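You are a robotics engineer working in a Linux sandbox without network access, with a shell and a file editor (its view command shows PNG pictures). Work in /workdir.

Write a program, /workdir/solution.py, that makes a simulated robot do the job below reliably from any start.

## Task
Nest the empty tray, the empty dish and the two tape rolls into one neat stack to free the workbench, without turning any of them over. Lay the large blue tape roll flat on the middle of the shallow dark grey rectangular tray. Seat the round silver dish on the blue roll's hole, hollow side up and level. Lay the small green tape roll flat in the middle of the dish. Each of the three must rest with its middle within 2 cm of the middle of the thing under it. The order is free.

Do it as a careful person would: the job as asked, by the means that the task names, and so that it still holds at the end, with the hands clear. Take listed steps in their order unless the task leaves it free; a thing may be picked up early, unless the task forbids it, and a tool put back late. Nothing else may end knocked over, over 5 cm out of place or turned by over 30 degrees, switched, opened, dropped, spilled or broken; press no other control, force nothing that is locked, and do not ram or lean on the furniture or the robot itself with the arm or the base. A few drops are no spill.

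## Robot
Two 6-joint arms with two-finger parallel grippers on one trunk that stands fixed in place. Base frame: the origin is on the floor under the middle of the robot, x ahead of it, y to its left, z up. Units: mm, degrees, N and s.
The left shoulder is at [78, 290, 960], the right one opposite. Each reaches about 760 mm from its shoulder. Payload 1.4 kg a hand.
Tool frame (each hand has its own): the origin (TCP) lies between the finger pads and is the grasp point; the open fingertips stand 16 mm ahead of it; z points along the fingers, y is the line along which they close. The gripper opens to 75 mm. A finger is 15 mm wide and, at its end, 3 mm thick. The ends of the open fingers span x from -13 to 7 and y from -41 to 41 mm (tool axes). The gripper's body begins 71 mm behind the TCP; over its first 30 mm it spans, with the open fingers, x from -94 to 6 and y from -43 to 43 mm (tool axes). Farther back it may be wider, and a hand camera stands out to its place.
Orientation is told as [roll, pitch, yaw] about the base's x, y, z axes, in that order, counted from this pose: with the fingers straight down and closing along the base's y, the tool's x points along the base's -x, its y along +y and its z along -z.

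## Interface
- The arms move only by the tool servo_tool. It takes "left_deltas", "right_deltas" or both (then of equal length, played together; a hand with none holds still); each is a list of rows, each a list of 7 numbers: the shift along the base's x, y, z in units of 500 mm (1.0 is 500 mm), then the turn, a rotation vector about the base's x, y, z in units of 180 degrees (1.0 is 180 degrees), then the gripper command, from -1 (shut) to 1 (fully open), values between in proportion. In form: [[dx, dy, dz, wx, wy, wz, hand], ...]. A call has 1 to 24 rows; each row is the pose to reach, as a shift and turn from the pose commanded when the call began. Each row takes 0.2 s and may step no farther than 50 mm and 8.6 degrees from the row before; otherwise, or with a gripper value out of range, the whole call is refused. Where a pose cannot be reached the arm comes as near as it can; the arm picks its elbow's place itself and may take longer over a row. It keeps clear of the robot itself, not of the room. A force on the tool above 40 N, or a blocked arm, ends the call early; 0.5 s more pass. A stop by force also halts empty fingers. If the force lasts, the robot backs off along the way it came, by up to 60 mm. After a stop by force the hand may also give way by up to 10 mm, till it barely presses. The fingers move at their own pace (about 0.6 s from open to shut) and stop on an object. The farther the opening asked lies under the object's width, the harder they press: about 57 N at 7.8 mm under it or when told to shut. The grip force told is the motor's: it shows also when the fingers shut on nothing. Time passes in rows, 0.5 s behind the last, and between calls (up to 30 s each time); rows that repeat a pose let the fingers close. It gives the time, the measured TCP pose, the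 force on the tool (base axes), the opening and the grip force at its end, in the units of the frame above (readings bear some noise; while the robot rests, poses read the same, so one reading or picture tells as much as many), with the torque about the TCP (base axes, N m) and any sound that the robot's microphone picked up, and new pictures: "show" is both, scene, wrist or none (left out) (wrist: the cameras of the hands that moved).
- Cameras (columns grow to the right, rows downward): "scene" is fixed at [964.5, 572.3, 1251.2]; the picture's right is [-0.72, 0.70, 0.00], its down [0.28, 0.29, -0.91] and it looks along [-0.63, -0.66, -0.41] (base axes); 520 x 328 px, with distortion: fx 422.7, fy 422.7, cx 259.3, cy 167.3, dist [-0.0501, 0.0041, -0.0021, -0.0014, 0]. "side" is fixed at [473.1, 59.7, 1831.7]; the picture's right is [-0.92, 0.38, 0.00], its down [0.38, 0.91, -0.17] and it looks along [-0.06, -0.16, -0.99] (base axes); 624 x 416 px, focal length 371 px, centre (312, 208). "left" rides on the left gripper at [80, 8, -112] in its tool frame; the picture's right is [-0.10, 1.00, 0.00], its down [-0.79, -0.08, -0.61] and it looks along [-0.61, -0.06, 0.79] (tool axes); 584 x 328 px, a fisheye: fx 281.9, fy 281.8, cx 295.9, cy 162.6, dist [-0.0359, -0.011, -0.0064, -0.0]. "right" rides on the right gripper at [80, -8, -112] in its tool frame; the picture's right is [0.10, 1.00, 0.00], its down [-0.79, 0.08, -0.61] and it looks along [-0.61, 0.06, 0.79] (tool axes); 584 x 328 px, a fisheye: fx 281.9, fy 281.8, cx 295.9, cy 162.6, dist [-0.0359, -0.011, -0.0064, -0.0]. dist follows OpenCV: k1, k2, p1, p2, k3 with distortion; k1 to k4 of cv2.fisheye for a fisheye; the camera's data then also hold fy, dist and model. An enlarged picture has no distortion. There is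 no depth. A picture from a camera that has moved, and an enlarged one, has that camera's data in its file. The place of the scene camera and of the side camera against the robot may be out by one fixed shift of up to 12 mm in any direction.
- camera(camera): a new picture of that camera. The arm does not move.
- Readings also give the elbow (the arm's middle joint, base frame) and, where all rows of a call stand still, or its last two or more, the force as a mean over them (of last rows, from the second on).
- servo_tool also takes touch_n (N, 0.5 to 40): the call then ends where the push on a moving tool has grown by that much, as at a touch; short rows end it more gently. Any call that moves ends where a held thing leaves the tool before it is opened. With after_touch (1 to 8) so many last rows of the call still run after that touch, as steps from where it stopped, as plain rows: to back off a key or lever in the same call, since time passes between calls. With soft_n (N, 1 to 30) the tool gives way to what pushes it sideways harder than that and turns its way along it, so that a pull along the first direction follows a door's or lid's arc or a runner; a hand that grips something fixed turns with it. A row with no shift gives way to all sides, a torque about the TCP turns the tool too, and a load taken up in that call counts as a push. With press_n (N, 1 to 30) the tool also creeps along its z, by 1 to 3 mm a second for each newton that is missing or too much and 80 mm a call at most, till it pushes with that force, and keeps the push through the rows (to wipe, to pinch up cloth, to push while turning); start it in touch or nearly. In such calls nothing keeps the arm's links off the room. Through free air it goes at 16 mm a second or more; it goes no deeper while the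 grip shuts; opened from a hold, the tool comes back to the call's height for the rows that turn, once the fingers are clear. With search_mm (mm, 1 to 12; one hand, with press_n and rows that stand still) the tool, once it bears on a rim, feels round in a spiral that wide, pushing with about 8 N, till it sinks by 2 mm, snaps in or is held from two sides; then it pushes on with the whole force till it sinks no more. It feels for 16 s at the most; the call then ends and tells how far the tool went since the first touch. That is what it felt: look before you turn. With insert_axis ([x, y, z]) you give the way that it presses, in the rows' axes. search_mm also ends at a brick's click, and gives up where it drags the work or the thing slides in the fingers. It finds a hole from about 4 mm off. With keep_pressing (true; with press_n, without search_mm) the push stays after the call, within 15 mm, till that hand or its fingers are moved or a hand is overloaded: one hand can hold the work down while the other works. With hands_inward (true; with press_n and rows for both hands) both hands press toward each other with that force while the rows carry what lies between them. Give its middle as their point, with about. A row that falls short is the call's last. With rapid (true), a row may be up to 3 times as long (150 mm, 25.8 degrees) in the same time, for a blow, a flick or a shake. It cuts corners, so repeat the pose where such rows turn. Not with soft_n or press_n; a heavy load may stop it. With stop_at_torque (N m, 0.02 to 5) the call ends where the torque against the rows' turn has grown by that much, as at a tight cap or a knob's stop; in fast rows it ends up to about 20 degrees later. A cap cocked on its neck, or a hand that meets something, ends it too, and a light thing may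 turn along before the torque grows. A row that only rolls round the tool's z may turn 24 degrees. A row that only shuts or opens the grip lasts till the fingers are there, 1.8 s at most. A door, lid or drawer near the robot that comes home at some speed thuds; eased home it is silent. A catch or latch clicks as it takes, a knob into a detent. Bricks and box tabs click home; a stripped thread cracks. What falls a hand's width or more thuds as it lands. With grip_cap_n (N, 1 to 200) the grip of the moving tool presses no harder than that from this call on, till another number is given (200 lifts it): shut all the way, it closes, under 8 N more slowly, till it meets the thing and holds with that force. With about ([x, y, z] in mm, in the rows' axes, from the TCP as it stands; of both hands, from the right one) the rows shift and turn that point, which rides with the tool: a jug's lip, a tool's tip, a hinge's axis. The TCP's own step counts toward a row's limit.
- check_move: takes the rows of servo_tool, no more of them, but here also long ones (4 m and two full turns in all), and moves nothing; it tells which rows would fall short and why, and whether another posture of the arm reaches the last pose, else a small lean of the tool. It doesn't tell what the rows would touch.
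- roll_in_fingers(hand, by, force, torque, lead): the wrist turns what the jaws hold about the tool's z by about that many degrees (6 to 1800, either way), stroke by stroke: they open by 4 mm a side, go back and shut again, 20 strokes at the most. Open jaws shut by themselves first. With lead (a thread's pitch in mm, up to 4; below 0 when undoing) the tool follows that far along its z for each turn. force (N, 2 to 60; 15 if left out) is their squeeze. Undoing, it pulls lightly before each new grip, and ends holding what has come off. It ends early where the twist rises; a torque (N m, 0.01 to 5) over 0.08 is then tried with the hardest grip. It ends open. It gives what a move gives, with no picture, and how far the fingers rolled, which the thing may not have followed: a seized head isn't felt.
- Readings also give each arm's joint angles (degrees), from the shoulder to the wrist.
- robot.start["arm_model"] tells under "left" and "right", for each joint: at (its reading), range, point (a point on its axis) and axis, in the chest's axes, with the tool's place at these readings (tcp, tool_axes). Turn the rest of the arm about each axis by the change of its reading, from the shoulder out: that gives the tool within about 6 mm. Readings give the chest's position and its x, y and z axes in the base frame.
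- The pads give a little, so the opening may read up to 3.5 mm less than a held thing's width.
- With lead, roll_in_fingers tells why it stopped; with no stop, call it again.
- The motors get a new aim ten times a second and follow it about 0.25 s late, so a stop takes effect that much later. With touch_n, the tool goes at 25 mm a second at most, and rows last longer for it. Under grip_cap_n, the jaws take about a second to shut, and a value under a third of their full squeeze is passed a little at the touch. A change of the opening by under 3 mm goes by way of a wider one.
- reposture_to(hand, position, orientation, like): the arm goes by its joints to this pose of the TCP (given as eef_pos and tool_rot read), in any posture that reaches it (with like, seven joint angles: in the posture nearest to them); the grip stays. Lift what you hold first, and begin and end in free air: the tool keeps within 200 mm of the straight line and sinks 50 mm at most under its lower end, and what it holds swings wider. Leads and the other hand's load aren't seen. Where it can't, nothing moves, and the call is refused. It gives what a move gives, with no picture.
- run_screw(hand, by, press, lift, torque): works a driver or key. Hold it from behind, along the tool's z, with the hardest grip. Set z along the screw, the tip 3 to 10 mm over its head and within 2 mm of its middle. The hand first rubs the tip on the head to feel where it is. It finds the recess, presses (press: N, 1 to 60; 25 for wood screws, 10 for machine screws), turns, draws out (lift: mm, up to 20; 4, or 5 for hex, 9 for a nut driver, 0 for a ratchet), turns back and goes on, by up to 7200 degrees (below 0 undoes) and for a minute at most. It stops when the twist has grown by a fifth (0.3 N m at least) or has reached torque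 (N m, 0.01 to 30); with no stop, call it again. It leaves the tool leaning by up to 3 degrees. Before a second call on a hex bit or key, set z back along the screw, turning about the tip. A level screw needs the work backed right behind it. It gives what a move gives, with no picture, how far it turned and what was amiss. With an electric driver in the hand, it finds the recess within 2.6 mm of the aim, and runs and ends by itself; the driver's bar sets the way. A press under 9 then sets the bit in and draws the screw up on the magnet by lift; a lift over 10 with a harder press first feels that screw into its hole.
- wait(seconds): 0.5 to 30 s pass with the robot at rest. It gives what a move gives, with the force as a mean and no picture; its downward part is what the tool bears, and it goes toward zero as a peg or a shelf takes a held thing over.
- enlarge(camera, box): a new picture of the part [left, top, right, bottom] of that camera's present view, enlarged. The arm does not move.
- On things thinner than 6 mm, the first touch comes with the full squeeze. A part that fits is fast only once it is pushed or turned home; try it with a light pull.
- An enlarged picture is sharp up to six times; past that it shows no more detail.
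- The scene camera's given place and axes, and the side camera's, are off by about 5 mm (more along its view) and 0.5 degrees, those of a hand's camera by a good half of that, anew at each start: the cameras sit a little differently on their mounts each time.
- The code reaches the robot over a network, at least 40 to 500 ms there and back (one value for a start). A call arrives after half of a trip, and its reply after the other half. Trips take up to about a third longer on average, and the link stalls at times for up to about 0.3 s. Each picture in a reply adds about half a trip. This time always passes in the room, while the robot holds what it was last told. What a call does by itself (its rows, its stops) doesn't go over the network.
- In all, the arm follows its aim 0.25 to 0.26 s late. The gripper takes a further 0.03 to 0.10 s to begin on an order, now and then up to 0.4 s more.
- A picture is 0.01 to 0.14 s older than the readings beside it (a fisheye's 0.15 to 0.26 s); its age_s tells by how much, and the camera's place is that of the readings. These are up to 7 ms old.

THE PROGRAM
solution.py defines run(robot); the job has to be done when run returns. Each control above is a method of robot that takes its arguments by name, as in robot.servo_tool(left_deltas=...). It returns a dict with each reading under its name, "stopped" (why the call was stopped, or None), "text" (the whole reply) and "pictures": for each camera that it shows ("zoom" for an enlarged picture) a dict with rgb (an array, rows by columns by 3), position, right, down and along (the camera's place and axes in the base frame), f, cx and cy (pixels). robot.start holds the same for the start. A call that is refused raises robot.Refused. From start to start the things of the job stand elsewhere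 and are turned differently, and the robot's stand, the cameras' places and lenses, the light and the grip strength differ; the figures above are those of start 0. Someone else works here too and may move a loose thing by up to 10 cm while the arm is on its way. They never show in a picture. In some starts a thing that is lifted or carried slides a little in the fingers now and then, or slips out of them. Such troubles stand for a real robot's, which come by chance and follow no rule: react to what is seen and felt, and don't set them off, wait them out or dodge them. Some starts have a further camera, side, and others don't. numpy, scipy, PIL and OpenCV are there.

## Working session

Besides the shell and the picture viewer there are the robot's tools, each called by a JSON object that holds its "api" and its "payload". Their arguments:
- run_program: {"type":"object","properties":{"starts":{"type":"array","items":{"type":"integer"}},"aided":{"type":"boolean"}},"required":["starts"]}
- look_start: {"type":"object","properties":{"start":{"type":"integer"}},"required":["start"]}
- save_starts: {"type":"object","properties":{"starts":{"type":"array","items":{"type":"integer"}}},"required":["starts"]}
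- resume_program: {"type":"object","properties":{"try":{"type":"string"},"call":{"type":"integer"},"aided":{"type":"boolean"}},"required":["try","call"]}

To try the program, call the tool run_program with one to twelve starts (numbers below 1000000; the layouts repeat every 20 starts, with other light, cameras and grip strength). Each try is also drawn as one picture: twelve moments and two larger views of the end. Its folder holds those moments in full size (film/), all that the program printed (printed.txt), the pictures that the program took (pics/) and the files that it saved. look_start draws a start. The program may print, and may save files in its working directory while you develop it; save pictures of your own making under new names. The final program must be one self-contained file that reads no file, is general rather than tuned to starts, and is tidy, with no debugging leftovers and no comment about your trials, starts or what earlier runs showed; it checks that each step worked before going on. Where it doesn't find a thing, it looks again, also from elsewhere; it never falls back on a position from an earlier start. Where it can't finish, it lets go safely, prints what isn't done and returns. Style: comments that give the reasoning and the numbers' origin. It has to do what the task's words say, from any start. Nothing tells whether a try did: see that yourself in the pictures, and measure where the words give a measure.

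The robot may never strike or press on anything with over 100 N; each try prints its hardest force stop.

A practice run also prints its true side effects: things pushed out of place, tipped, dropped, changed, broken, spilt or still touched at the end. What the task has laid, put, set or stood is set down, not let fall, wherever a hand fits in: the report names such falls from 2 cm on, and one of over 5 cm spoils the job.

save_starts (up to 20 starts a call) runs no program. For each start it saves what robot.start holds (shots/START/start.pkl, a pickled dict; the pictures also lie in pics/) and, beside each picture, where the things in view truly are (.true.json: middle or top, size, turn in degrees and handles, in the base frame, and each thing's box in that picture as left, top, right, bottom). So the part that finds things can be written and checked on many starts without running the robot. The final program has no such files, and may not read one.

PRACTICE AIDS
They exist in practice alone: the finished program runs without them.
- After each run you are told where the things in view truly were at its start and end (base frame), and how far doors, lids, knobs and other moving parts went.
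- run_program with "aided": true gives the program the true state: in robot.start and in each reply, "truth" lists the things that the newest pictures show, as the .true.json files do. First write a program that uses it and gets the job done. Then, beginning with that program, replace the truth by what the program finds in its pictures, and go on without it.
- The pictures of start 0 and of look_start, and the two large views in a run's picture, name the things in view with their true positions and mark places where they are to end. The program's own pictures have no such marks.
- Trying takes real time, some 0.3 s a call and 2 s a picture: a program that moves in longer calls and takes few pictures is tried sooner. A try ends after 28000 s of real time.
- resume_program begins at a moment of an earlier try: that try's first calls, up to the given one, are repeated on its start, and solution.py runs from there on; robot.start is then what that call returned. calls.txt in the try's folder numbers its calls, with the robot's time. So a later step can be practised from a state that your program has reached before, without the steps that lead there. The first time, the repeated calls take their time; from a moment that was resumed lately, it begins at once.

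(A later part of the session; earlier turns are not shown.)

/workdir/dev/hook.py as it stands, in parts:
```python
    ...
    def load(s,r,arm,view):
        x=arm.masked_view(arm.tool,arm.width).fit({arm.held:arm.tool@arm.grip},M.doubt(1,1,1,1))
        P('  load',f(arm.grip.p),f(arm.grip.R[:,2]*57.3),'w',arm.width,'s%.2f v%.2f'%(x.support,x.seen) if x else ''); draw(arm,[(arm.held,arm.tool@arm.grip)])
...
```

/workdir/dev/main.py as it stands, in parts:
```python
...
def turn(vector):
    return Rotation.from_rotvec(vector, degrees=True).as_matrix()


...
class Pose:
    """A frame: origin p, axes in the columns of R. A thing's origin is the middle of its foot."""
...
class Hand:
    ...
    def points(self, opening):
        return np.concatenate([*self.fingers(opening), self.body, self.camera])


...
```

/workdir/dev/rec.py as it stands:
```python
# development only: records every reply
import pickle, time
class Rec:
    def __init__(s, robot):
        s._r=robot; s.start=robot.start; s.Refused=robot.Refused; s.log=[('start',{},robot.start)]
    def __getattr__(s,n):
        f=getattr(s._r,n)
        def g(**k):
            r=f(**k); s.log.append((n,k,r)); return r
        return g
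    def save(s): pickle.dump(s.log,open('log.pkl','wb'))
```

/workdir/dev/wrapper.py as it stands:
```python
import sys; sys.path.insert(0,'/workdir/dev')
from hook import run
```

```bash
cd /workdir/dev && sed -n 860,1300p main.py
```

```text
            a, b = b, a
        return self.outside(b, self.where[a].p) < a.radius - 2

    def outside(self, thing, point):
        return thing.outside(*(self.where[thing].inv() @ point)[:2])

    def pile(self, thing):
        """The thing and all that lie over or under it, or over or under those."""
        pile = [thing]
        for member in pile:
            pile += [t for t in self.where if t not in pile and self.overlap(t, member)]
        return sorted(pile, key=STACK.index)

    def look_at_load(self, arm, view):
        """Measures how the held thing sits in the fingers, as it may slide at any time."""
        thing = arm.held
        fit = view.fit({thing: arm.tool @ arm.grip}, doubt(2, 2, 2, 1))
        support = fit.support if fit else 0
        if support < 0.8:  # it can only shift and swing between the pads
            slid = best_of(view.fit({thing: arm.tool @ Pose([x, 0, 8 + z], turn([0, a, 0]))
                                     @ Pose(-8 * UP) @ arm.grip}, doubt(6, 6, 6, 1))
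                           for x, z, a in itertools.product((-7, 0, 7), (0, 7), range(-24, 25, 8)))
            if slid and slid.support > max(support + 0.1, 0.55):
                fit, support = slid, slid.support
        if support < 0.4:  # edge on, half of a roll's outline may show no edge
            raise Setback(f"the {thing.name} is not seen in the fingers")
        arm.grip = arm.tool.inv() @ fit.poses[thing]
        view.hide(fit.poses[thing] @ thing.corners())

    def anchor(self, arm, view, pile, within):
        """Finds the part of pile that is known to lie level at a known height, fitted as one.
        It shows how far the arm's readings are off. Returns False if it is not there."""
        level = [t for t in pile if t in self.flat]
        if not level:
            return True
        first, known = level[0], self.where[level[0]]
        covariance = arm.doubt(known.p) + doubt(within / 6, 0, 0, 0)
        poses = {t: self.where[t] for t in level + pile}
        fit = self.locate(view, poses, within, covariance)
        if len(level) < len(pile):  # the whole pile is easier to find, the level part is truer
            shift = (fit.poses[first].p - known.p) * [1, 1, 0] if fit else np.zeros(3)
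            view.cover = self.where | {t: pose.moved(shift) for t, pose in poses.items()}
            fit = self.locate(view, {t: view.cover[t] for t in level}, 10 if fit else within, covariance) or fit
            view.cover = self.where
        if not fit:
            return False
        seen, believed = fit.poses[first], arm.tool
        lean = swing(UP, seen.R[:, 2])
        off = np.r_[seen.p[2] - known.p[2], lean[:2], turn_of(turn(-lean) @ seen.R @ known.R.T)[2]]
        # The tray's heading shows the hand's, unless someone has moved the tray.
        unmoved = first is TRAY and off[3] ** 2 < 10 * covariance[5, 5] and norm(seen.p - known.p) < 45
        arm.correct(seen.p, off if unmoved else off[:3], fit.spread)
        view.camera = arm.tool @ arm.mount
        self.lay(first, arm.tool @ believed.inv() @ seen, known.p[2])
        self.where.update(carried(poses, first, self.where[first]))
        return True

    def look(self, arm, target, within):
        """Measures target's pile, which may have been moved by so many mm, with the hand's
        camera. Returns whether target is there."""
        view = arm.view(self.where)
        if arm.held:
            self.look_at_load(arm, view)
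        pile = self.pile(target)
        if not self.anchor(arm, view, pile, within):
            return False
        if self.flat & set(pile):
            within = 30
        there = {}
        for thing in pile[::-1]:  # then each by itself, from the top down
            pose = self.where[thing]
            if thing not in self.flat:
                fit = self.locate_loose(view, thing, [pose], within, arm.doubt(pose.p) + doubt(8, 4, 4, 3))
                there[thing] = bool(fit)
                if fit:
                    self.where[thing] = fit.poses[thing] if thing is TRAY else without_spin(fit.poses[thing])
            elif len(pile) > 1 and (fit := view.fit({thing: pose}, doubt(3, 1, 0.5, 1))):
                there[thing] = fit.support > 0.45 or fit.seen < 0.35
                if fit.merit > 0.7 and fit.seen > 0.35:
                    self.lay(thing, fit.poses[thing], pose.p[2])
        return there.get(target, True)

    def judge(self, thing):
        """Decides from its measured pose whether thing lies level, and on what."""
        pose, pile = self.where[thing], self.pile(thing)
        z = max((self.where[t].p[2] + t.seat for t in pile if t in self.flat
                 and self.outside(t, pose.p) < 0 and self.where[t].p[2] < pose.p[2] + 5), default=BENCH)
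        if thing is TRAY or len(pile) == 1 and pose.tilt < 12:
            self.lay(thing, pose, BENCH)
        # Caught on the tray's rim, the blue roll leans by 5 degrees or more, the others by 10.
        elif pose.tilt < (3.2 if thing is BLUE else 6) and abs(pose.p[2] - z) < 8:
            self.lay(thing, pose, z)

    def seat(self, thing):
        """Where the middle of thing's foot belongs."""
        return self.where[UNDER[thing]].p + UNDER[thing].seat * UP

    def seated(self, thing):
        """20 mm off the middle are allowed; 4 of them are kept for the measurement."""
        if not {thing, UNDER[thing]} <= self.flat:
            return False
        off = self.where[thing].p - self.seat(thing)
        return norm(off[:2]) < 16 and abs(off[2]) < 1

    def inspect(self, thing):
        """Measures with an empty hand how thing has come to lie."""
        arm = self.nearest_arm(self.where[thing].p)
        self.overlook(arm, self.where[thing].p, 125)
        if not self.look(arm, thing, 130):
            self.lose(thing)
            raise Setback(f"the {thing.name} is not where it was")
        for member in sorted(set(self.pile(thing)) - self.flat, key=lambda t: (t is not TRAY, self.where[t].p[2])):
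            self.judge(member)

    # ---- choosing poses

    def gap(self, points, but):
        return min((t.gap(*(pose.inv() @ points).T).min() for t, pose in self.where.items()
                    if t is not but), default=100)

    def pose_cost(self, arm, thing, at, tool, opening):
        """How awkward it is to hold thing, lying at at, with this tool pose; inf if it can't be."""
        if arm.posture(tool)[0] > 1.7:  # out of the question, whatever the joints' offsets
            return np.inf
        strain = max(arm.strain(tool), arm.strain(drawn_out(tool, 28)))
        if strain > 1:
            return np.inf
        points = tool @ HAND.points(opening)
        gap = self.gap(points, thing)
        # Tall things may stand behind the work, so the hand's body keeps to the near side.
        behind = (tool @ HAND.body)[:, 0].max() - at.p[0] - 60
        if gap < 0 or points[:, 2].min() < BENCH + 1 or behind > 60:
            return np.inf
        return 2 * strain ** 2 + 3 * strain ** 8 + 3 * ramp(gap, 12, 0) ** 2 + 2 * ramp(behind, 0, 60) ** 2

    def best_heading(self, arm, thing, at, hold, opening, near=None):
        """(cost, heading) of the best way round to have thing at at, held with the grasp hold."""
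        options = []
        for heading in range(-176, 180, 8):
            cost = self.pose_cost(arm, thing, at, spun(at, heading) @ hold, opening)
            options.append((cost + 0.3 * (abs(heading - (near or 0)) / 120) ** 2, heading))
        return min(options)

    def best_landing(self, arm, thing, point, hold, near):
        """The same for setting it down at point."""
        for lean in sorted({0, thing.grip.give}):
            at = Pose(point + np.radians(lean) * thing.foot * UP, arm.leaned(point, lean))
            cost, heading = self.best_heading(arm, thing, at, hold, thing.grip.release, near)
            if cost < np.inf:
                break
        return cost + 1.5 * lean, heading

    def opening_for(self, thing):
        return thing.grip.opening if len(self.pile(thing)) == 1 else thing.grip.release

    def plan_with(self, arm, hold, thing, start, goal):
        cost, heading = self.best_heading(arm, thing, start, hold, self.opening_for(thing))
        if cost < np.inf:
            cost += self.best_landing(arm, thing, goal, hold, heading)[0]
        # The camera looks down best with the hand nearly upright.
        tilt = np.degrees(np.arcsin(hold.R[0, 2]))
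        return Plan(cost + ((tilt - 10) / 30) ** 2, arm, hold, heading, goal)

    def plan(self, thing, start, goal):
        """The best arm and grasp to take thing from the pose start to the point goal, or None."""
        sides = (-1, 1) if thing.grip.radius else (1,)
        tilts = (*range(-30, 31, 10), *range(34, 55, 4))
        best = min((self.plan_with(arm, grasp(thing, side, tilt), thing, start, goal)
                    for arm, side, tilt in itertools.product(self.arms, sides, tilts)), key=lambda p: p.cost)
        return best if best.cost < np.inf else None

    def free_spots(self, thing, near):
        """Points on the bench with room for thing, the best first: bare wood, and near."""
        spots = box(range(340, 641, 20), range(-300, 301, 20), (BENCH,))
        disc = np.concatenate([r * thing.radius * Round.out[::3] for r in (0.3, 0.7, 1, 1.3)])
        bare = np.max([sample(view.colours["wood"], view.project(spots[:, None] + disc))
                       for view in self.views], axis=0).mean(1)
        spots = spots[np.argsort(norm((spots - near)[:, :2]) + 3000 * (1 - bare))]
        return [spot for spot in spots if self.has_room(thing, spot, 30)]

    def has_room(self, thing, point, margin):
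        return all(t is thing or self.outside(t, point) > thing.radius + margin for t in self.where)

    def lift_needed(self, arm, tool, opening, margin):
        """How much higher the hand and its load must be to pass margin over everything."""
        points = HAND.points(opening)
        if arm.held:
            load = arm.held.corners()[::3]
            points = np.r_[points, arm.grip @ load, arm.grip @ (load * [0.4, 0.4, 1])]
        points = tool @ points
        floor = np.full(len(points), BENCH)
        for thing, pose in self.where.items():
            over = thing.outside(*(pose.inv() @ np.c_[points[:, :2], floor]).T[:2]) < 20
            floor[over] = np.maximum(floor[over], (pose @ thing.corners())[:, 2].max())
        return (floor + margin - points[:, 2]).max()

    def vantage(self, arm, tool, things, opening):
        """A clear pose near tool, turned the same way, from which the camera sees the things."""
        view = arm.masked_view(Pose(), opening)
        if arm.held:
            view.hide(arm.grip @ arm.held.corners())
        room = ramp(cv2.distanceTransform(view.free.astype(np.uint8), cv2.DIST_L2, 3), 0, 25)
        eye = tool @ arm.mount.p + 60 * UP
        outlines = [self.where[t] @ np.concatenate([e[0] for e in t.edges(self.where[t].inv() @ eye)])
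                    for t in things]
        out = arm.outward(tool.p)
        options = []
        for back, aside in itertools.product(range(-20, 141, 20), range(-80, 81, 20)):
            low = tool.moved(aside * np.cross(UP, out) - back * out)
            if low.p[0] > tool.p[0] + 15:  # tall things may stand behind the work
                continue
            least = self.lift_needed(arm, low, opening, CLEAR)
            for more in (0,) if arm.held else (0, 20, 45):  # a load is kept low
                pose = low.moved((max(least, 0) + more) * UP)
                share = np.mean([np.sqrt(sample(room, view.project(pose.inv() @ o)[None])).mean()
                                 for o in outlines])
                options.append((share - norm(pose.p - tool.p) / 500
                                - 5 * max(0, arm.strain(pose) - 0.88), pose))
        return max(options, key=lambda o: o[0])[1]

    # ---- acting

    def travel(self, arm, goal, opening):
        """Takes the hand to goal over everything on the way, with the other arm out of it."""
        for other in self.arms:
            if other is not arm:
                self.park(other)
        arm.parked = False
        self.fly(arm, goal, opening)
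        arm.settle(arm.within_reach(goal), 6)

    def fly(self, arm, goal, opening):
        if not arm.held:
            arm.opening = opening
        path = [arm.tool] + [arm.within_reach(pose) for pose in between(arm.tool, goal, 25)]
        need = [pose.p[2] + self.lift_needed(arm, pose, opening, CLEAR) for pose in path]
        raised = [pose.moved(max(0, max(need[max(i - 1, 0):i + 2]) - pose.p[2]) * UP)
                  for i, pose in enumerate(path)]
        arm.follow(raised + [goal], 30 if arm.held else 40)

    def park(self, arm):
        """Beside its own shoulder, clear of the other arm and of the bench."""
        if not arm.parked:
            sign = np.sign(arm.base[1])
            self.fly(arm, Pose(arm.base + [190, sign * 130, 20], turn(sign * 20 * UP) @ DOWN), 75)
            arm.parked = True

    def pick(self, thing, plan):
        arm, grip = plan.arm, thing.grip
        opening = self.opening_for(thing)

        def target():
            return spun(self.where[thing], plan.heading) @ plan.grasp

        def look(within):
            before = self.where[thing].p
            if not self.look(arm, thing, within):
                self.lose(thing)
                raise Setback(f"the {thing.name} is not where it was")
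            if norm(self.where[thing].p - before) > min(within / 2, 25):
                raise Setback(f"the {thing.name} lies elsewhere than planned")

        self.travel(arm, self.vantage(arm, target(), self.pile(thing), opening), opening)
        look(130)
        if self.plan_with(arm, plan.grasp, thing, self.where[thing], plan.goal).cost > plan.cost + 1.2:
            raise Setback(f"the {arm.side} arm reaches less far than planned")
        arm.follow([drawn_out(target(), grip.depth + 28)], 20)
        # The readings' error changes on the way down, so the aim is checked with the fingertips
        # just over the thing and again round it.
        for by in (grip.depth + 8, 0):
            arm.ease(drawn_out(target(), by), -way_out(target()), 12 if by else 8)
            for _ in range(3):
                look(30)
                if norm(arm.tool.p - drawn_out(target(), by).p) < 3.5:
                    break
                arm.settle(drawn_out(target(), by), 2)
        arm.set_opening(0)
        arm.held, arm.grip = thing, arm.tool.inv() @ spun(self.where.pop(thing), plan.heading)
        arm.slipped = False
        self.flat.discard(thing)
        # The pads give by up to 3.5 mm, and a flat finger bridges a hollow wall by as much.
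        if not -6 < arm.width - grip.width < 9:
            raise Setback(f"the fingers do not hold the {thing.name}")
        arm.follow([arm.tool.moved(24 * UP)], 10)
        self.look_at_load(arm, arm.view(self.where))

    def placing_pose(self, arm, plan, heading, point):
        """The tool pose that has the load level with its foot at point, as it sits in the
        fingers now. At the end of the reach the load leans a little instead."""
        R = turn(heading * UP) @ plan.grasp.R
        R = turn(swing(R @ arm.grip.R[:, 2], UP)) @ R
        options = []
        for lean in range(arm.held.grip.give + 1):
            leaned = arm.leaned(point, lean) @ R
            tool = Pose(point + np.radians(lean) * arm.held.foot * UP - leaned @ arm.grip.p, leaned)
            options.append((max(arm.strain(tool), 0.88), lean, tool))
        return min(options)[2]

    def approach(self, arm, tool, under):
        """Carries the load towards tool until the camera shows the thing it is to lie on. If
        that has been moved out of sight, it looks from farther back and from either side."""
        pose = self.vantage(arm, tool, [under], arm.width)
        out = arm.outward(pose.p)
        for back, aside in ((0, 0), (60, 0), (40, 70), (40, -70)):
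            self.travel(arm, pose.moved(back * (0.5 * UP - out) + aside * np.cross(UP, out)), arm.width)
            if self.look(arm, under, 130):
                return
        self.unchecked.append(under)
        raise Setback(f"the {under.name} is not seen where it was")

    def place(self, thing, plan):
        arm, under = plan.arm, UNDER[thing]
        hover = under.height - under.seat + 8

        def target(height):
            return self.placing_pose(arm, plan, heading, self.seat(thing) + height * UP)

        def miss():
            return arm.tool @ arm.grip.p - self.seat(thing)

        for _ in range(4):
            before = self.seat(thing)
            cost, heading = self.best_landing(arm, thing, before, plan.grasp, plan.heading)
            if cost == np.inf:
                raise Setback(f"this grip does not reach the {under.name}")
            self.approach(arm, target(0), under)
            if norm(self.seat(thing) - before) > 25:
                continue
            arm.follow([target(hover + 12)], 15)
            arm.ease(target(hover), -UP, 6)
            for _ in range(4):
                seen = self.look(arm, under, 30)
                if not (seen and 2.5 < norm(miss()[:2]) < 15):
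                    break
                arm.settle(target(hover), 1.8)
            if not seen or norm(miss()[:2]) > 8:
                continue
            arm.ease(target(-0.5), -UP, 4)
            lowest = (arm.tool @ arm.grip @ thing.corners())[:, 2].min()
            if lowest - self.seat(thing)[2] < 4:  # on a rim it would be 10 mm too high
                self.let_go(arm)
                return
            arm.follow([arm.tool.moved(hover * UP)], 10)
        raise Setback(f"the {thing.name} would not go down on the {under.name}")

    def let_go(self, arm):
        thing = arm.held
        self.where[thing] = without_spin(arm.tool @ arm.grip)
        self.unchecked.append(thing)
        arm.held = None
        arm.set_opening(thing.grip.release)
        arm.follow([drawn_out(arm.tool, thing.grip.depth + 16)], 8)

    def set_down(self, plan, spots):
        """Puts the load on the bench, at the first of these spots that the grip reaches."""
        arm = plan.arm
        for spot in spots:
            cost, heading = self.best_landing(arm, arm.held, spot, plan.grasp, plan.heading)
            if cost < np.inf:
                self.travel(arm, self.placing_pose(arm, plan, heading, spot + CLEAR * UP), arm.width)
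                break
        # The bench is not measured here, so the hand sinks until its reading stops following.
        arm.ease(arm.tool.moved(-100 * UP), -UP)
        arm.follow([arm.tool.moved(UP)])
        self.let_go(arm)

    def shift(self, thing, plan, spot=None):
        """Takes thing to its seat, or to spot on the bench. The hand ends empty in any case."""
        origin = np.array([*self.where[thing].p[:2], BENCH])
        try:
            self.pick(thing, plan)
            if spot is None:
                self.place(thing, plan)
            else:
                self.set_down(plan, [spot])
        except Setback:
            self.recover(thing, plan, origin)
            raise

    def recover(self, thing, plan, origin):
        """Sets down what the hand still holds, or notes where it was lost, and rises."""
        arm = plan.arm
        for _ in range(3):
            if arm.held and not arm.slipped and arm.width > thing.grip.width - 6:
                try:
                    self.set_down(plan, [origin] * self.has_room(thing, origin, 5) + self.free_spots(thing, origin))
                    return
                except Setback as setback:
                    print(f"While setting the {thing.name} down: {setback}")
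        if arm.held:
            self.last[thing], arm.held = arm.tool @ arm.grip, None
            arm.set_opening(thing.grip.release)
        arm.follow([drawn_out(arm.tool, 30)], 10)

    def step(self, thing):
        """Brings thing nearer to being seated."""
        goal = self.seat(thing)
        later = STACK[STACK.index(thing) + 1:]
        cover = [t for t in later if self.outside(t, goal) < thing.radius - 5
                 or self.overlap(t, thing) and self.where[t].p[2] > self.where[thing].p[2]]
        options = []
        if cover:
            thing = max(cover, key=lambda t: self.where[t].p[2])
        elif plan := self.plan(thing, self.where[thing], goal):
            options.append((plan.cost, plan, None))
        # If it is in the way, or no one grip reaches both ends well, it goes where both arms reach.
        if not options or plan.cost > 4.5:
            for spot in self.free_spots(thing, np.array([500, 0, BENCH]))[:40:4]:
                first = self.plan(thing, self.where[thing], spot)
                second = first if cover or not first else self.plan(thing, Pose(spot), goal)
                if second:
                    options.append((max(first.cost, second.cost) + 2, first, spot))
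                if len(options) == 4:
                    break
        if not options:
            self.unchecked += [thing, TRAY]  # a closer look may show more room
            raise Setback(f"no grip takes the {thing.name} where it has to go")
        self.shift(thing, *min(options, key=lambda o: o[0])[1:])

    def undone(self):
        return [thing for thing in UNDER if not self.seated(thing)]

    def run(self):
        for thing in STACK:
            if pose := self.scan(thing):
                self.lay(thing, pose, BENCH)
        for _ in range(16):
            try:
                self.find_missing()
                while self.unchecked:
                    self.inspect(self.unchecked.pop())
                if not self.undone():
                    break
                self.step(self.undone()[0])
            except Setback as setback:
                print(f"Looking again: {setback}")
        for arm in self.arms:
            try:
                self.park(arm)
            except Setback as setback:
                print(f"The {arm.side} arm is not parked: {setback}")
```

```bash
cd /workdir/dev && sed -n 1300,1310p main.py; cat hook.py; cat d.sh; ls ../runs/013_start17; tail -60 ../runs/013_start17/moves.txt | cut -c1-220 | head -40
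```

```text
                print(f"The {arm.side} arm is not parked: {setback}")
        for thing in self.undone():
            print(f"Not done: the {thing.name} is not seated on the {UNDER[thing].name}.")
        if not self.undone():
            print("The stack is complete.")


def run(robot):
    Job(robot).run()
# development wrapper: diagnostics around main.py
import sys, time, traceback
import numpy as np, cv2
import main as M
from rec import Rec
N={M.TRAY:'antistatic tray',M.BLUE:'masking tape',M.DISH:'screw dish',M.GREEN:'insulating tape'}
def f(v): return '['+' '.join('%.1f'%x for x in np.ravel(v))+']'
def run(robot):
    R=Rec(robot); out=open('diag.txt','w')
    def P(*a): print(len(R.log)-1,*a,file=out,flush=True)
    def truth(t):
        for x in R.log[-1][2].get('truth',[]):
            if x['name']==N[t]: return 'T%s z%d t%s'%(f(x['centre'][:2]),x['foot_top_z'][0],x.get('tilt'))
        return ''
    def draw(arm,items):
        v=M.View(arm.picture,arm.tool@arm.mount); im=arm.picture['rgb'][:,:,::-1].copy()
        for t,p in items:
            for e in t.edges(p.inv()@v.camera.p):
                for u in v.project(p@e[0]): cv2.circle(im,tuple((u*8).round().astype(int)),6,(0,0,255),-1,cv2.LINE_AA,3)
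        cv2.imwrite('o%03d.png'%(len(R.log)-1),im)
    def wrap(cls,name,after=None,before=None):
        g=getattr(cls,name); g=getattr(g,'orig',g)
        def w(s,*a,**k):
            if before: before(s,*a,**k)
            r=g(s,*a,**k)
            if after: after(s,r,*a,**k)
            return r
        w.orig=g; setattr(cls,name,w)
    fits=[]
    wrap(M.Job,'locate',lambda s,x,view,guess,*a,**k:fits.append(('+'.join(t.name[:1] for t in guess),x)))
    def look(s,ok,arm,target,within):
        d=lambda t,p:'%s %s t%.1f %s'%(t.name[:2],f(p.p),p.tilt,truth(t))
        P(' look',arm.side[0],'F' if within>50 else 'C','' if ok else 'NO','de'+f((arm.tool-arm._t0)[2:]),' '.join('%s:%s'%(n,'%d/%d/%.1f'%(x.support*100,x.seen*100,x.surprise) if x else '-') for n,x in fits),'|',d(target,s.where[target]),('| H '+d(arm.held,arm.tool@arm.grip)) if arm.held else '')
        draw(arm,[(t,s.where[t]) for t in s.pile(target)]+([(arm.held,arm.tool@arm.grip)] if arm.held else []))
    snaps=[]
    def snap(s,arm,target,doubt,*a):
        fits.clear(); arm._t0=arm.tool; pp=lambda p:p and (p.p.copy(),p.R.copy())
        snaps.append(dict(call=len(R.log),side=arm.side,target=target.name,fresh=doubt>50,P=arm.spread,offsets=arm.offsets,where={t.name:pp(p) for t,p in s.where.items()},flat=[t.name for t in s.flat],mount=pp(arm.mount),held=arm.held and arm.held.name,grip=pp(arm.grip)))
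    wrap(M.Job,'look',look,snap)
    def load(s,r,arm,view):
        x=arm.masked_view(arm.tool,arm.width).fit({arm.held:arm.tool@arm.grip},M.doubt(1,1,1,1))
        P('  load',f(arm.grip.p),f(arm.grip.R[:,2]*57.3),'w',arm.width,'s%.2f v%.2f'%(x.support,x.seen) if x else ''); draw(arm,[(arm.held,arm.tool@arm.grip)])
    wrap(M.Job,'look_at_load',load)
    wrap(M.Arm,'view',lambda s,r,c:draw(s,[]))
    wrap(M.Job,'scan',lambda s,r,t:P('scan',t.name[:2],r and f(r.p),truth(t)))
    wrap(M.Job,'survey',lambda s,r,*a:P('survey',f(a),{t.name[:2]:f(p.p)+'t%.0f'%p.tilt+truth(t) for t,p in s.where.items() if t not in s.flat}))
    wrap(M.Job,'shift',before=lambda s,t,p,spot=None:P('SHIFT',t.name,p.arm.side,'cost %.1f'%p.cost,'lean',f(M.angles(p.grasp.R)),'at',f(p.grasp.p),'head',p.heading,spot))
    wrap(M.Job,'let_go',before=lambda s,arm:P(' let go',f(M.angles(arm.tool.R)),'strain %.2f'%arm.posture(arm.reading)[0],'trim',f((arm.aim-arm.reading)[:3]),'F',R.log[-1][2].get(arm.side+'_wrist_force')))
    mv=open('moves.txt','w')
    def fb(s,poses,*a): s._from=s.tool
    wrap(M.Arm,'follow',lambda s,r,poses,*a:print(len(R.log)-1,s.side[0],sys._getframe(2).f_code.co_name,'by',f((poses[-1]-s._from)[:3]),'miss',f(s.tool-poses[-1]),'st %.2f'%s.posture(s.aim)[0],f(s.sag),'OUT' if 'out of reach' in R.log[-1][2]['text'] else '',file=mv,flush=True),fb)
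    def sb(s,*a): Exception.__init__(s,*a); P('SETBACK',*a)
    M.Setback.__init__=sb
    t0=time.process_time()
    try: M.run(R)
    except Exception as e: traceback.print_exc(file=out); print('CRASH',repr(e)[:200])
    finally: P('cpu %.0f'%(time.process_time()-t0)); R.save(); import pickle; pickle.dump(snaps,open('snaps.pkl','wb'))
#!/bin/bash
# d.sh RUN from to width : compact diag
awk -v a=${2:-0} -v b=${3:-99999} '$1>=a && $1<=b' /workdir/runs/$1/diag.txt | grep -v -E "  load| scan" | sed -E "s/([0-9]{2,3})\.[0-9]/\1/g; s/ look +/ /; s/ t0\.0//g; s/ t0( |$)/ /g; s/ z780//g; s/ 780\]/]/g; s/'//g; s/\]t0T/]T/g; s/  +/ /g; s/ lean / /; s/ at \[[^]]*\]//" | cut -c1-${4:-200}
calls.txt
diag.txt
film
film.png
log.pkl
moves.txt
o003.png
o006.png
o009.png
o013.png
o017.png
o020.png
o022.png
o026.png
o035.png
o038.png
o042.png
o046.png
o049.png
o051.png
o055.png
o062.png
o068.png
o073.png
o084.png
o089.png
o100.png
o105.png
o116.png
o121.png
o132.png
o137.png
o148.png
o153.png
o164.png
o169.png
o180.png
o185.png
o196.png
o201.png
o212.png
o217.png
o228.png
o233.png
o244.png
o249.png
o260.png
o265.png
pics
printed.txt
snaps.pkl
solution.py
204 l settle by [17.9 -20.7 -32.7] miss [-17.9 20.7 32.7 1.1 0.6 0.0] st 0.00 [-0.2 -0.5 0.3 0.3 0.2 -0.2] OUT
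205 l settle by [17.9 -20.7 -32.7] miss [-17.9 20.7 32.6 1.1 0.6 0.0] st 0.00 [-0.2 -0.5 0.3 0.3 0.2 -0.2] OUT
206 l recover by [0.0 -0.6 30.0] miss [-1.9 3.1 -4.6 0.5 0.3 -0.1] st 0.00 [-0.2 -0.6 0.2 0.4 0.2 -0.2] 
207 l fly by [7.4 -7.5 -36.0] miss [-4.7 3.5 12.4 0.5 0.3 0.0] st 0.00 [-0.2 -0.5 0.0 0.4 0.2 -0.2] OUT
208 l settle by [4.7 -3.5 -12.4] miss [-4.7 3.6 12.3 0.4 0.3 -0.1] st 0.00 [-0.2 -0.5 -0.0 0.4 0.2 -0.2] OUT
209 l settle by [4.7 -3.6 -12.3] miss [-4.7 3.6 12.2 0.5 0.3 0.0] st 0.00 [-0.2 -0.5 -0.0 0.4 0.2 -0.2] OUT
210 l settle by [4.7 -3.6 -12.2] miss [-4.8 3.7 12.1 0.5 0.3 0.0] st 0.00 [-0.2 -0.5 -0.1 0.4 0.2 -0.2] OUT
211 l settle by [4.8 -3.7 -12.1] miss [-4.8 3.8 12.1 0.5 0.3 0.0] st 0.00 [-0.2 -0.5 -0.1 0.4 0.2 -0.2] OUT
213 l pick by [17.3 -19.1 -13.7] miss [-17.3 19.2 13.7 0.5 0.3 0.0] st 0.00 [-0.2 -0.5 0.1 0.3 0.2 -0.2] OUT
214 l ease by [17.3 -19.2 -12.0] miss [-17.3 19.3 11.9 0.5 0.3 0.0] st 0.00 [-0.2 -0.5 0.1 0.3 0.2 -0.2] OUT
215 l ease by [17.3 -19.3 -12.0] miss [-17.3 19.3 12.0 0.5 0.3 0.0] st 0.00 [-0.2 -0.5 0.2 0.3 0.2 -0.2] OUT
216 l ease by [17.3 -19.3 -12.0] miss [-17.3 19.3 12.0 0.5 0.3 0.0] st 0.00 [-0.2 -0.5 0.3 0.3 0.2 -0.2] OUT
218 l settle by [17.7 -19.7 -32.6] miss [-17.7 19.8 32.6 0.7 0.4 0.0] st 0.00 [-0.2 -0.5 0.3 0.3 0.2 -0.2] OUT
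219 l settle by [17.7 -19.8 -32.6] miss [-17.7 19.8 32.5 0.7 0.4 0.1] st 0.00 [-0.2 -0.5 0.3 0.3 0.2 -0.2] OUT
220 l settle by [17.7 -19.8 -32.5] miss [-17.7 19.8 32.5 0.7 0.4 0.0] st 0.00 [-0.2 -0.5 0.3 0.3 0.2 -0.2] OUT
221 l settle by [17.7 -19.8 -32.5] miss [-17.7 19.8 32.4 0.7 0.4 0.0] st 0.00 [-0.2 -0.5 0.3 0.3 0.2 -0.2] OUT
222 l recover by [0.0 -0.4 30.0] miss [-2.3 3.2 -2.7 0.8 0.5 -0.1] st 0.00 [-0.2 -0.5 0.2 0.2 0.2 -0.2] 
223 l fly by [7.6 -6.9 -37.6] miss [-4.7 2.7 12.9 0.7 0.4 -0.1] st 0.00 [-0.2 -0.5 0.1 0.2 0.2 -0.2] OUT
224 l settle by [4.7 -2.7 -12.9] miss [-4.4 4.4 11.7 0.9 0.5 0.1] st 0.00 [-0.2 -0.5 0.0 0.2 0.2 -0.2] OUT
225 l settle by [4.4 -4.4 -11.7] miss [-4.4 4.4 11.6 0.9 0.5 0.1] st 0.00 [-0.2 -0.5 -0.0 0.3 0.2 -0.2] OUT
226 l settle by [4.4 -4.4 -11.6] miss [-4.4 4.5 11.5 0.9 0.5 0.1] st 0.00 [-0.2 -0.5 -0.1 0.3 0.2 -0.2] OUT
227 l settle by [4.4 -4.5 -11.5] miss [-4.4 4.5 11.5 0.9 0.5 0.1] st 0.00 [-0.2 -0.5 -0.1 0.3 0.2 -0.2] OUT
229 l pick by [17.1 -19.6 -13.1] miss [-17.3 20.3 11.2 1.2 0.6 0.1] st 0.00 [-0.2 -0.5 0.0 0.3 0.2 -0.2] OUT
230 l ease by [17.3 -20.3 -12.0] miss [-17.3 20.3 12.0 1.2 0.6 0.1] st 0.00 [-0.2 -0.5 0.1 0.3 0.2 -0.2] OUT
231 l ease by [17.3 -20.3 -12.0] miss [-17.3 20.3 12.0 1.2 0.6 0.1] st 0.00 [-0.2 -0.5 0.2 0.3 0.2 -0.2] OUT
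232 l ease by [17.3 -20.3 -12.0] miss [-17.2 20.3 12.0 1.2 0.6 0.1] st 0.00 [-0.2 -0.5 0.2 0.3 0.2 -0.2] OUT
234 l settle by [17.3 -20.2 -31.1] miss [-17.3 20.2 31.1 1.2 0.6 0.1] st 0.00 [-0.2 -0.5 0.3 0.3 0.2 -0.2] OUT
235 l settle by [17.3 -20.2 -31.1] miss [-17.3 20.2 31.1 1.2 0.6 0.1] st 0.00 [-0.2 -0.5 0.3 0.3 0.2 -0.2] OUT
236 l settle by [17.3 -20.2 -31.1] miss [-17.2 20.2 31.1 1.2 0.6 0.1] st 0.00 [-0.2 -0.5 0.3 0.3 0.2 -0.2] OUT
237 l settle by [17.2 -20.2 -31.1] miss [-17.2 20.2 31.1 1.2 0.6 0.1] st 0.00 [-0.2 -0.5 0.3 0.3 0.2 -0.2] OUT
238 l recover by [0.0 -0.6 30.0] miss [-0.5 1.5 -2.7 0.4 0.2 -0.1] st 0.00 [-0.2 -0.6 0.3 0.4 0.2 -0.2] 
239 l fly by [5.3 -5.4 -36.4] miss [-2.6 0.8 12.5 0.4 0.1 0.0] st 0.00 [-0.2 -0.6 0.1 0.3 0.2 -0.2] OUT
240 l settle by [2.6 -0.8 -12.5] miss [-2.6 0.9 12.4 0.4 0.1 0.0] st 0.00 [-0.2 -0.6 -0.0 0.3 0.2 -0.2] OUT
241 l settle by [2.6 -0.9 -12.4] miss [-2.5 1.0 12.3 0.4 0.1 0.0] st 0.00 [-0.2 -0.6 -0.1 0.3 0.2 -0.2] OUT
242 l settle by [2.5 -1.0 -12.3] miss [-2.5 1.1 12.2 0.4 0.1 0.0] st 0.00 [-0.2 -0.5 -0.1 0.3 0.2 -0.2] OUT
243 l settle by [2.5 -1.1 -12.2] miss [-2.5 1.2 12.2 0.5 0.1 0.1] st 0.00 [-0.2 -0.5 -0.2 0.3 0.2 -0.2] OUT
245 l pick by [14.7 -16.8 -14.1] miss [-14.6 17.2 13.9 0.5 0.1 0.1] st 0.00 [-0.2 -0.5 -0.0 0.3 0.3 -0.2] OUT
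246 l ease by [14.6 -17.2 -12.0] miss [-14.6 17.3 11.9 0.5 0.2 0.1] st 0.00 [-0.2 -0.5 0.1 0.3 0.3 -0.2] OUT
247 l ease by [14.6 -17.3 -12.0] miss [-14.6 17.4 11.9 0.5 0.2 0.0] st 0.00 [-0.2 -0.5 0.2 0.3 0.3 -0.2] OUT
248 l ease by [14.6 -17.4 -12.0] miss [-14.6 17.5 12.0 0.5 0.2 0.1] st 0.00 [-0.2 -0.5 0.2 0.3 0.3 -0.2] OUT
```

```bash
cd /workdir/dev && ./d.sh 013_start17 55 90 220; cat rec.py; python3 - <<'E'
import pickle
L=pickle.load(open('../runs/013_start17/log.pkl','rb'))
for i in (207,213,218):
    print(L[i][2]['text'][:1200]); print()
print(L[0][2]['arm_model'] if 'arm_model' in L[0][2] else '')
E
```

```text
55 l C de[-0.2 -0.1 -0.1 -0.1] t+b:85/58/0.2 | bl [645 22 786] T[645 27] z786 | H di [644 22 819] t0.1 T[642 27] z819 t1
58 let go [-27 -8.9 50] strain 0.26 trim [5.4 -1.1 3.9] F [2.7, -1.4, 0.4]
62 l F de[-1.0 0.1 0.0 0.0] t+b+d:85/152/0.2 t+b:83/62/0.4 d:75/100/0.2 | di [642 19 809] t0.2 T[643 27] z811 
62 SHIFT green roll left cost 2.1 [0.0 -46 0.0] head 0 None
68 l F de[0.4 -0.4 0.2 -0.1] g:96/100/0.9 | gr [333 -38] T[335 -31] 
73 l C de[0.1 -0.1 0.1 -0.1] g:97/100/0.5 | gr [333 -38] T[335 -31] 
77 SETBACK the left arm did not get where it was sent
78 SHIFT green roll left cost 2.1 [0.0 -46 0.0] head 0 None
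84 l F de[-0.1 -0.1 0.1 -0.1] g:96/100/0.5 | gr [332 -38] T[335 -31] 
89 l C de[-0.2 -0.0 0.1 -0.0] g:96/100/0.3 | gr [332 -39] T[335 -31] 
# development only: records every reply
import pickle, time
class Rec:
    def __init__(s, robot):
        s._r=robot; s.start=robot.start; s.Refused=robot.Refused; s.log=[('start',{},robot.start)]
    def __getattr__(s,n):
        f=getattr(s._r,n)
        def g(**k):
            r=f(**k); s.log.append((n,k,r)); return r
        return g
    def save(s): pickle.dump(s.log,open('log.pkl','wb'))
t: 311.4
left_eef_pos: [310.0, -19.4, 859.5]
left_tool_rot: [0.0, -48.0, 0.4]
left_wrist_force: [-0.6, -0.4, 1.7]
left_ft_torque: [0.0, 0.0, 0.02]
left_width: 74.8
left_grip_force: 0.0
left_joint angles: [64.0, 20.5, 0.0, 116.3, 17.7, 132.1, 54.4]
left_elbow: [109.1, 199.0, 1207.2]
left hand out of reach, approached as far as the arm can: row 3 (row 3: the arm would meet the robot's body; short by 14.0 mm and 1.0 degrees)
right_eef_pos: [249.5, -431.6, 982.6]
right_tool_rot: [-1.8, -1.1, -19.1]
right_wrist_force: [0.6, 0.3, -0.8]
right_ft_torque: [0.0, 0.0, -0.03]
right_width: 75.0
right_grip_force: 0.1
right_joint angles: [-31.3, -1.1, 0.0, 104.9, 74.7, 91.5, -12.2]
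right_elbow: [72.8, -308.0, 1224.0]
left joints allow a turn about the tool's z of: [180.0, -60.0]
chest position: [-0.1, 0.1, 960.0]
chest axes: [[1.0, 0.0, 0.0], [0.0, 1.0, 0.0], [0.0, 0.0, 1.0]]

t: 318.5
left_eef_pos: [309.9, -18.9, 857.6]
left_tool_rot: [0.4, -47.9, 0.1]
left_wrist_force: [0.0, 1.4, 0.9]
left_ft_torque: [-0.01, 0.02, -0.03]
left_width: 74.8
left_grip_force: 0.1
left_joint angles: [64.0, 20.7, 0.0, 116.3, 17.7, 132.1, 54.4]
left_elbow: [110.0, 198.2, 1206.9]
left hand out of reach, approached as far as the arm can: row 1 (row 1: the arm would meet the robot's body; short by 17.0 mm and 0.0 degrees)
right_eef_pos: [249.5, -431.6, 982.6]
right_tool_rot: [-1.8, -1.1, -19.1]
right_wrist_force: [0.3, 0.2, 0.0]
right_ft_torque: [-0.01, -0.03, -0.01]
right_width: 75.0
right_grip_force: 0.0
right_joint angles: [-31.3, -1.1, 0.0, 104.9, 74.7, 91.5, -12.2]
right_elbow: [72.8, -308.0, 1224.0]
left joints allow a turn about the tool's z of: [180.0, -60.0]
chest position: [-0.1, 0.1, 960.0]
chest axes: [[1.0, 0.0, 0.0], [0.0, 1.0, 0.0], [0.0, 0.0, 1.0]]

t: 324.5
left_eef_pos: [309.9, -18.7, 857.4]
left_tool_rot: [0.4, -47.9, 0.1]
left_wrist_force: [-0.5, 1.1, 0.7]
left_ft_torque: [0.01, -0.03, -0.01]
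left_width: 74.8
left_grip_force: 0.1
left_joint angles: [64.0, 20.7, 0.0, 116.3, 17.6, 132.1, 54.4]
left_elbow: [110.0, 198.2, 1206.9]
left hand out of reach, approached as far as the arm can: row 1 (row 1: the arm would meet the robot's body; short by 21.0 mm and 0.0 degrees)
right_eef_pos: [249.4, -431.6, 982.7]
right_tool_rot: [-1.8, -1.1, -19.1]
right_wrist_force: [0.4, -0.4, 0.6]
right_ft_torque: [-0.01, 0.0, -0.05]
right_width: 75.0
right_grip_force: 0.0
right_joint angles: [-31.3, -1.1, 0.0, 104.9, 74.7, 91.5, -12.2]
right_elbow: [72.8, -308.0, 1224.0]
left joints allow a turn about the tool's z of: [180.0, -60.0]
chest position: [-0.1, 0.1, 960.0]
chest axes: [[1.0, 0.0, 0.0], [0.0, 1.0, 0.0], [0.0, 0.0, 1.0]]

{'left': {'at': [29.49, 13.05, 0.0, 83.73, 82.89, 89.57, 29.29], 'range': [[-148.0, 173.0], [-88.0, 118.0], [0.0, 0.0], [2.0, 175.0], [-88.0, 88.0], [2.0, 178.0], [-118.0, 118.0]], 'point': [[60.0, 300.0, -40.9], [77.4, 290.1, 0.0], [77.4, 290.1, 0.0], [129.3, 260.8, 257.2], [347.2, 137.5, 287.8], [382.0, 117.9, 214.0], [347.7, 137.0, 178.5]], 'axis': [[0.0, 0.0, -1.0], [0.4923, 0.8704, 0.0], [0.0, 0.0, 0.0], [0.4923, 0.8704, 0.0], [0.4923, 0.8704, 0.0], [0.8704, -0.4923, 0.0057], [-0.0012, 0.0094, 1.0]], 'slides': [False, False, False, False, False, False, False], 'tcp': [303.8, 135.9, 47.5], 'tool_axes': [[-1.0, 0.0034, -0.0013], [0.0034, 1.0, -0.0094], [0.0012, -0.0094, -1.0]]}, 'right': {'at': [-31.86, 5.42, 0.0, 93.05, 81.12, 90.52, -31.79], 'range': [[-148.0, 173.0], [-88.0, 118.0], [0.0, 0.0], [2.0, 175.0], [-88.0, 88.0], [2.0, 178.0], [-118.0, 118.0]], 'point': [[60.0, -300.0, -40.9], [77.0, -310.5, 0.0], [77.0, -310.5, 0.0], [98.2, -323.7, 262.8], [311.5, -456.3, 286.1], [345.5, -477.4, 212.4], [312.0, -457.0, 176.8]], 'axis': [[0.0, 0.0, 1.0], [0.5279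, 0.8493, 0.0], [0.0, 0.0, 0.0], [0.5279, 0.8493, 0.0], [0.5279, 0.8493, 0.0], [-0.8493, 0.5279, -0.0072], [0.0013, -0.0115, -0.9999]], 'slides': [False, False, False, False, False, False, False], 'tcp': [268.1, -458.5, 45.7], 'tool_axes': [[-1.0, 0.0014, -0.0013], [0.0014, 0.9999, -0.0115], [0.0013, -0.0115, -0.9999]]}}
```

View /workdir/runs/013_start17/film.png

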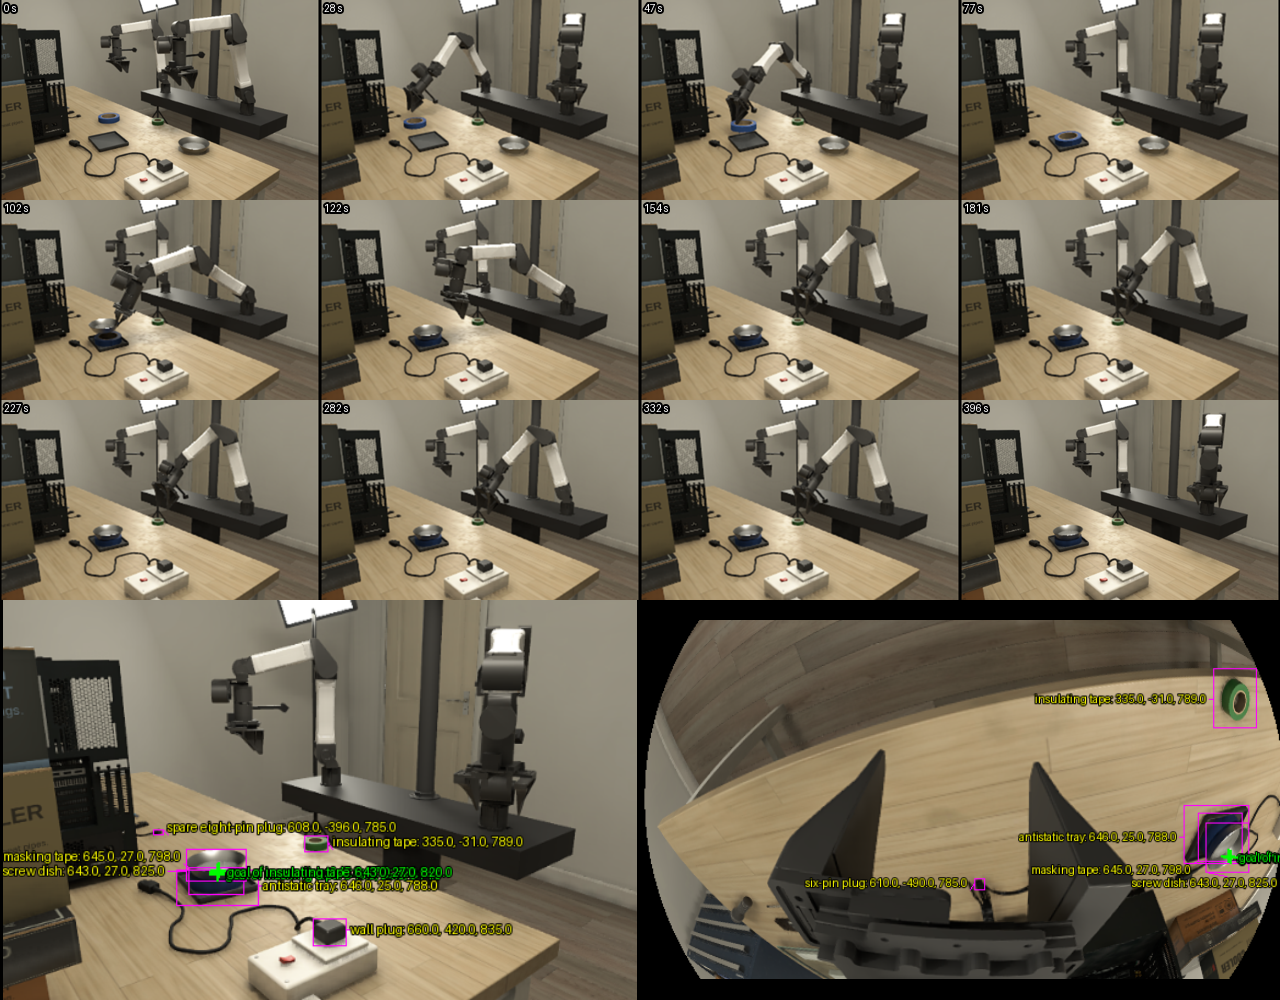

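```bash
cd /workdir && cp solution.py dev/wrapper.py && cat > solution.py <<'E'
import sys; sys.path.insert(0,'/workdir/dev')
import numpy as np, main as M
def run(robot):
    arm=M.Arm(robot,'left')
    def ok(goal):
        rows=[[*(a-arm.aim)/np.repeat((500,180),3),1] for a in (M.Pose([goal.p[0]+80,goal.p[1],goal.p[2]],goal.R),goal)]
        r=robot.check_move(left_deltas=np.array(rows).tolist())
        return r['text']
    first=True
    for y,z,tilt,head in [(-20,857,48,0),(-20,790,48,0),(-20,800,20,0),(-20,800,0,0),(-20,900,48,0),(-20,940,48,0),(-20,860,0,0),(-20,800,48,-40),(100,800,0,0),(-20,800,30,40),(-20,800,0,-60)]:
        R=M.turn(head*M.UP)@M.turn([0,-tilt,0])@M.DOWN
        lo,hi=150,400; why=''
        for _ in range(7):
            m=(lo+hi)/2; t=ok(M.Pose([m,y,z],R))
            if first: print(t[:300]); first=False
            if 'short by' in t: lo=m; why=t
            else: hi=m
        p=M.Pose([hi,y,z],R)
        print(y,z,tilt,head,'x',round(hi),'cam',(p@np.array([80,8,-112.])).round(),'minx',(p@M.HAND.points(75))[:,0].min().round(),'body' in why)
E
```

```text
(no output)
```

{"api": "run_program", "payload": {"starts": [17], "aided": true}}

```text
start 17: the program ran to its end; ended at 34 s after 77 calls; force stops 0; side effects: none; picture: runs/014_start17/film.png
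truly, at the start (base frame, mm): masking tape middle [504.0, -235.0, 792.0], turned -168.0 degrees; antistatic tray middle [646.0, 25.0, 788.0], turned -7.0 degrees; screw dish middle [408.0, 295.0, 794.0], turned -23.0 degrees; insulating tape middle [335.0, -31.0, 789.0], turned -95.0 degrees; six-pin plug middle [610.0, -490.0, 785.0], turned -90.0 degrees; spare eight-pin plug middle [608.0, -396.0, 785.0], turned -90.0 degrees; two-pin plug middle [611.0, -506.0, 785.0], turned -90.0 degrees; spare plug lead middle [641.0, -440.0, 784.0]; usb stick middle [605.0, -615.0, 784.0], turned -160.0 degrees; spare plug lead middle [644.0, -438.0, 783.0]; spare plug lead middle [646.0, -437.0, 782.0]; spare plug lead middle [648.0, -435.0, 782.0]
truly, at the end (base frame, mm): masking tape middle [504.0, -235.0, 792.0], turned -168.0 degrees; antistatic tray middle [646.0, 25.0, 788.0], turned -7.0 degrees; screw dish middle [408.0, 295.0, 794.0], turned -23.0 degrees; insulating tape middle [335.0, -31.0, 789.0], turned -95.0 degrees; six-pin plug middle [610.0, -490.0, 785.0], turned -90.0 degrees; spare eight-pin plug middle [608.0, -396.0, 785.0], turned -90.0 degrees; two-pin plug middle [611.0, -506.0, 785.0], turned -90.0 degrees; spare plug lead middle [641.0, -440.0, 784.0]; usb stick middle [605.0, -615.0, 784.0], turned -160.0 degrees; spare plug lead middle [644.0, -438.0, 783.0]; spare plug lead middle [646.0, -437.0, 782.0]; spare plug lead middle [648.0, -435.0, 782.0]
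every row is in reach
-20 857 48 0 x 173 cam [ 37. -12. 872.] minx 14.0 True
-20 790 48 0 x 322 cam [185. -12. 805.] minx 163.0 True
-20 800 20 0 x 191 cam [ 78. -12. 878.] minx 57.0 True
-20 800 0 0 x 170 cam [ 90. -12. 912.] minx 74.0 True
-20 900 48 0 x 152 cam [ 15. -12. 915.] minx -7.0 False
-20 940 48 0 x 152 cam [ 15. -12. 955.] minx -7.0 False
-20 860 0 0 x 170 cam [ 90. -12. 972.] minx 74.0 True
-20 800 48 -40 x 287 cam [187.  74. 815.] minx 149.0 True
100 800 0 0 x 170 cam [ 90. 108. 912.] minx 74.0 True
-20 800 30 40 x 289 cam [188. -94. 857.] minx 161.0 True
-20 800 0 -60 x 220 cam [187.  53. 912.] minx 152.0 True
```

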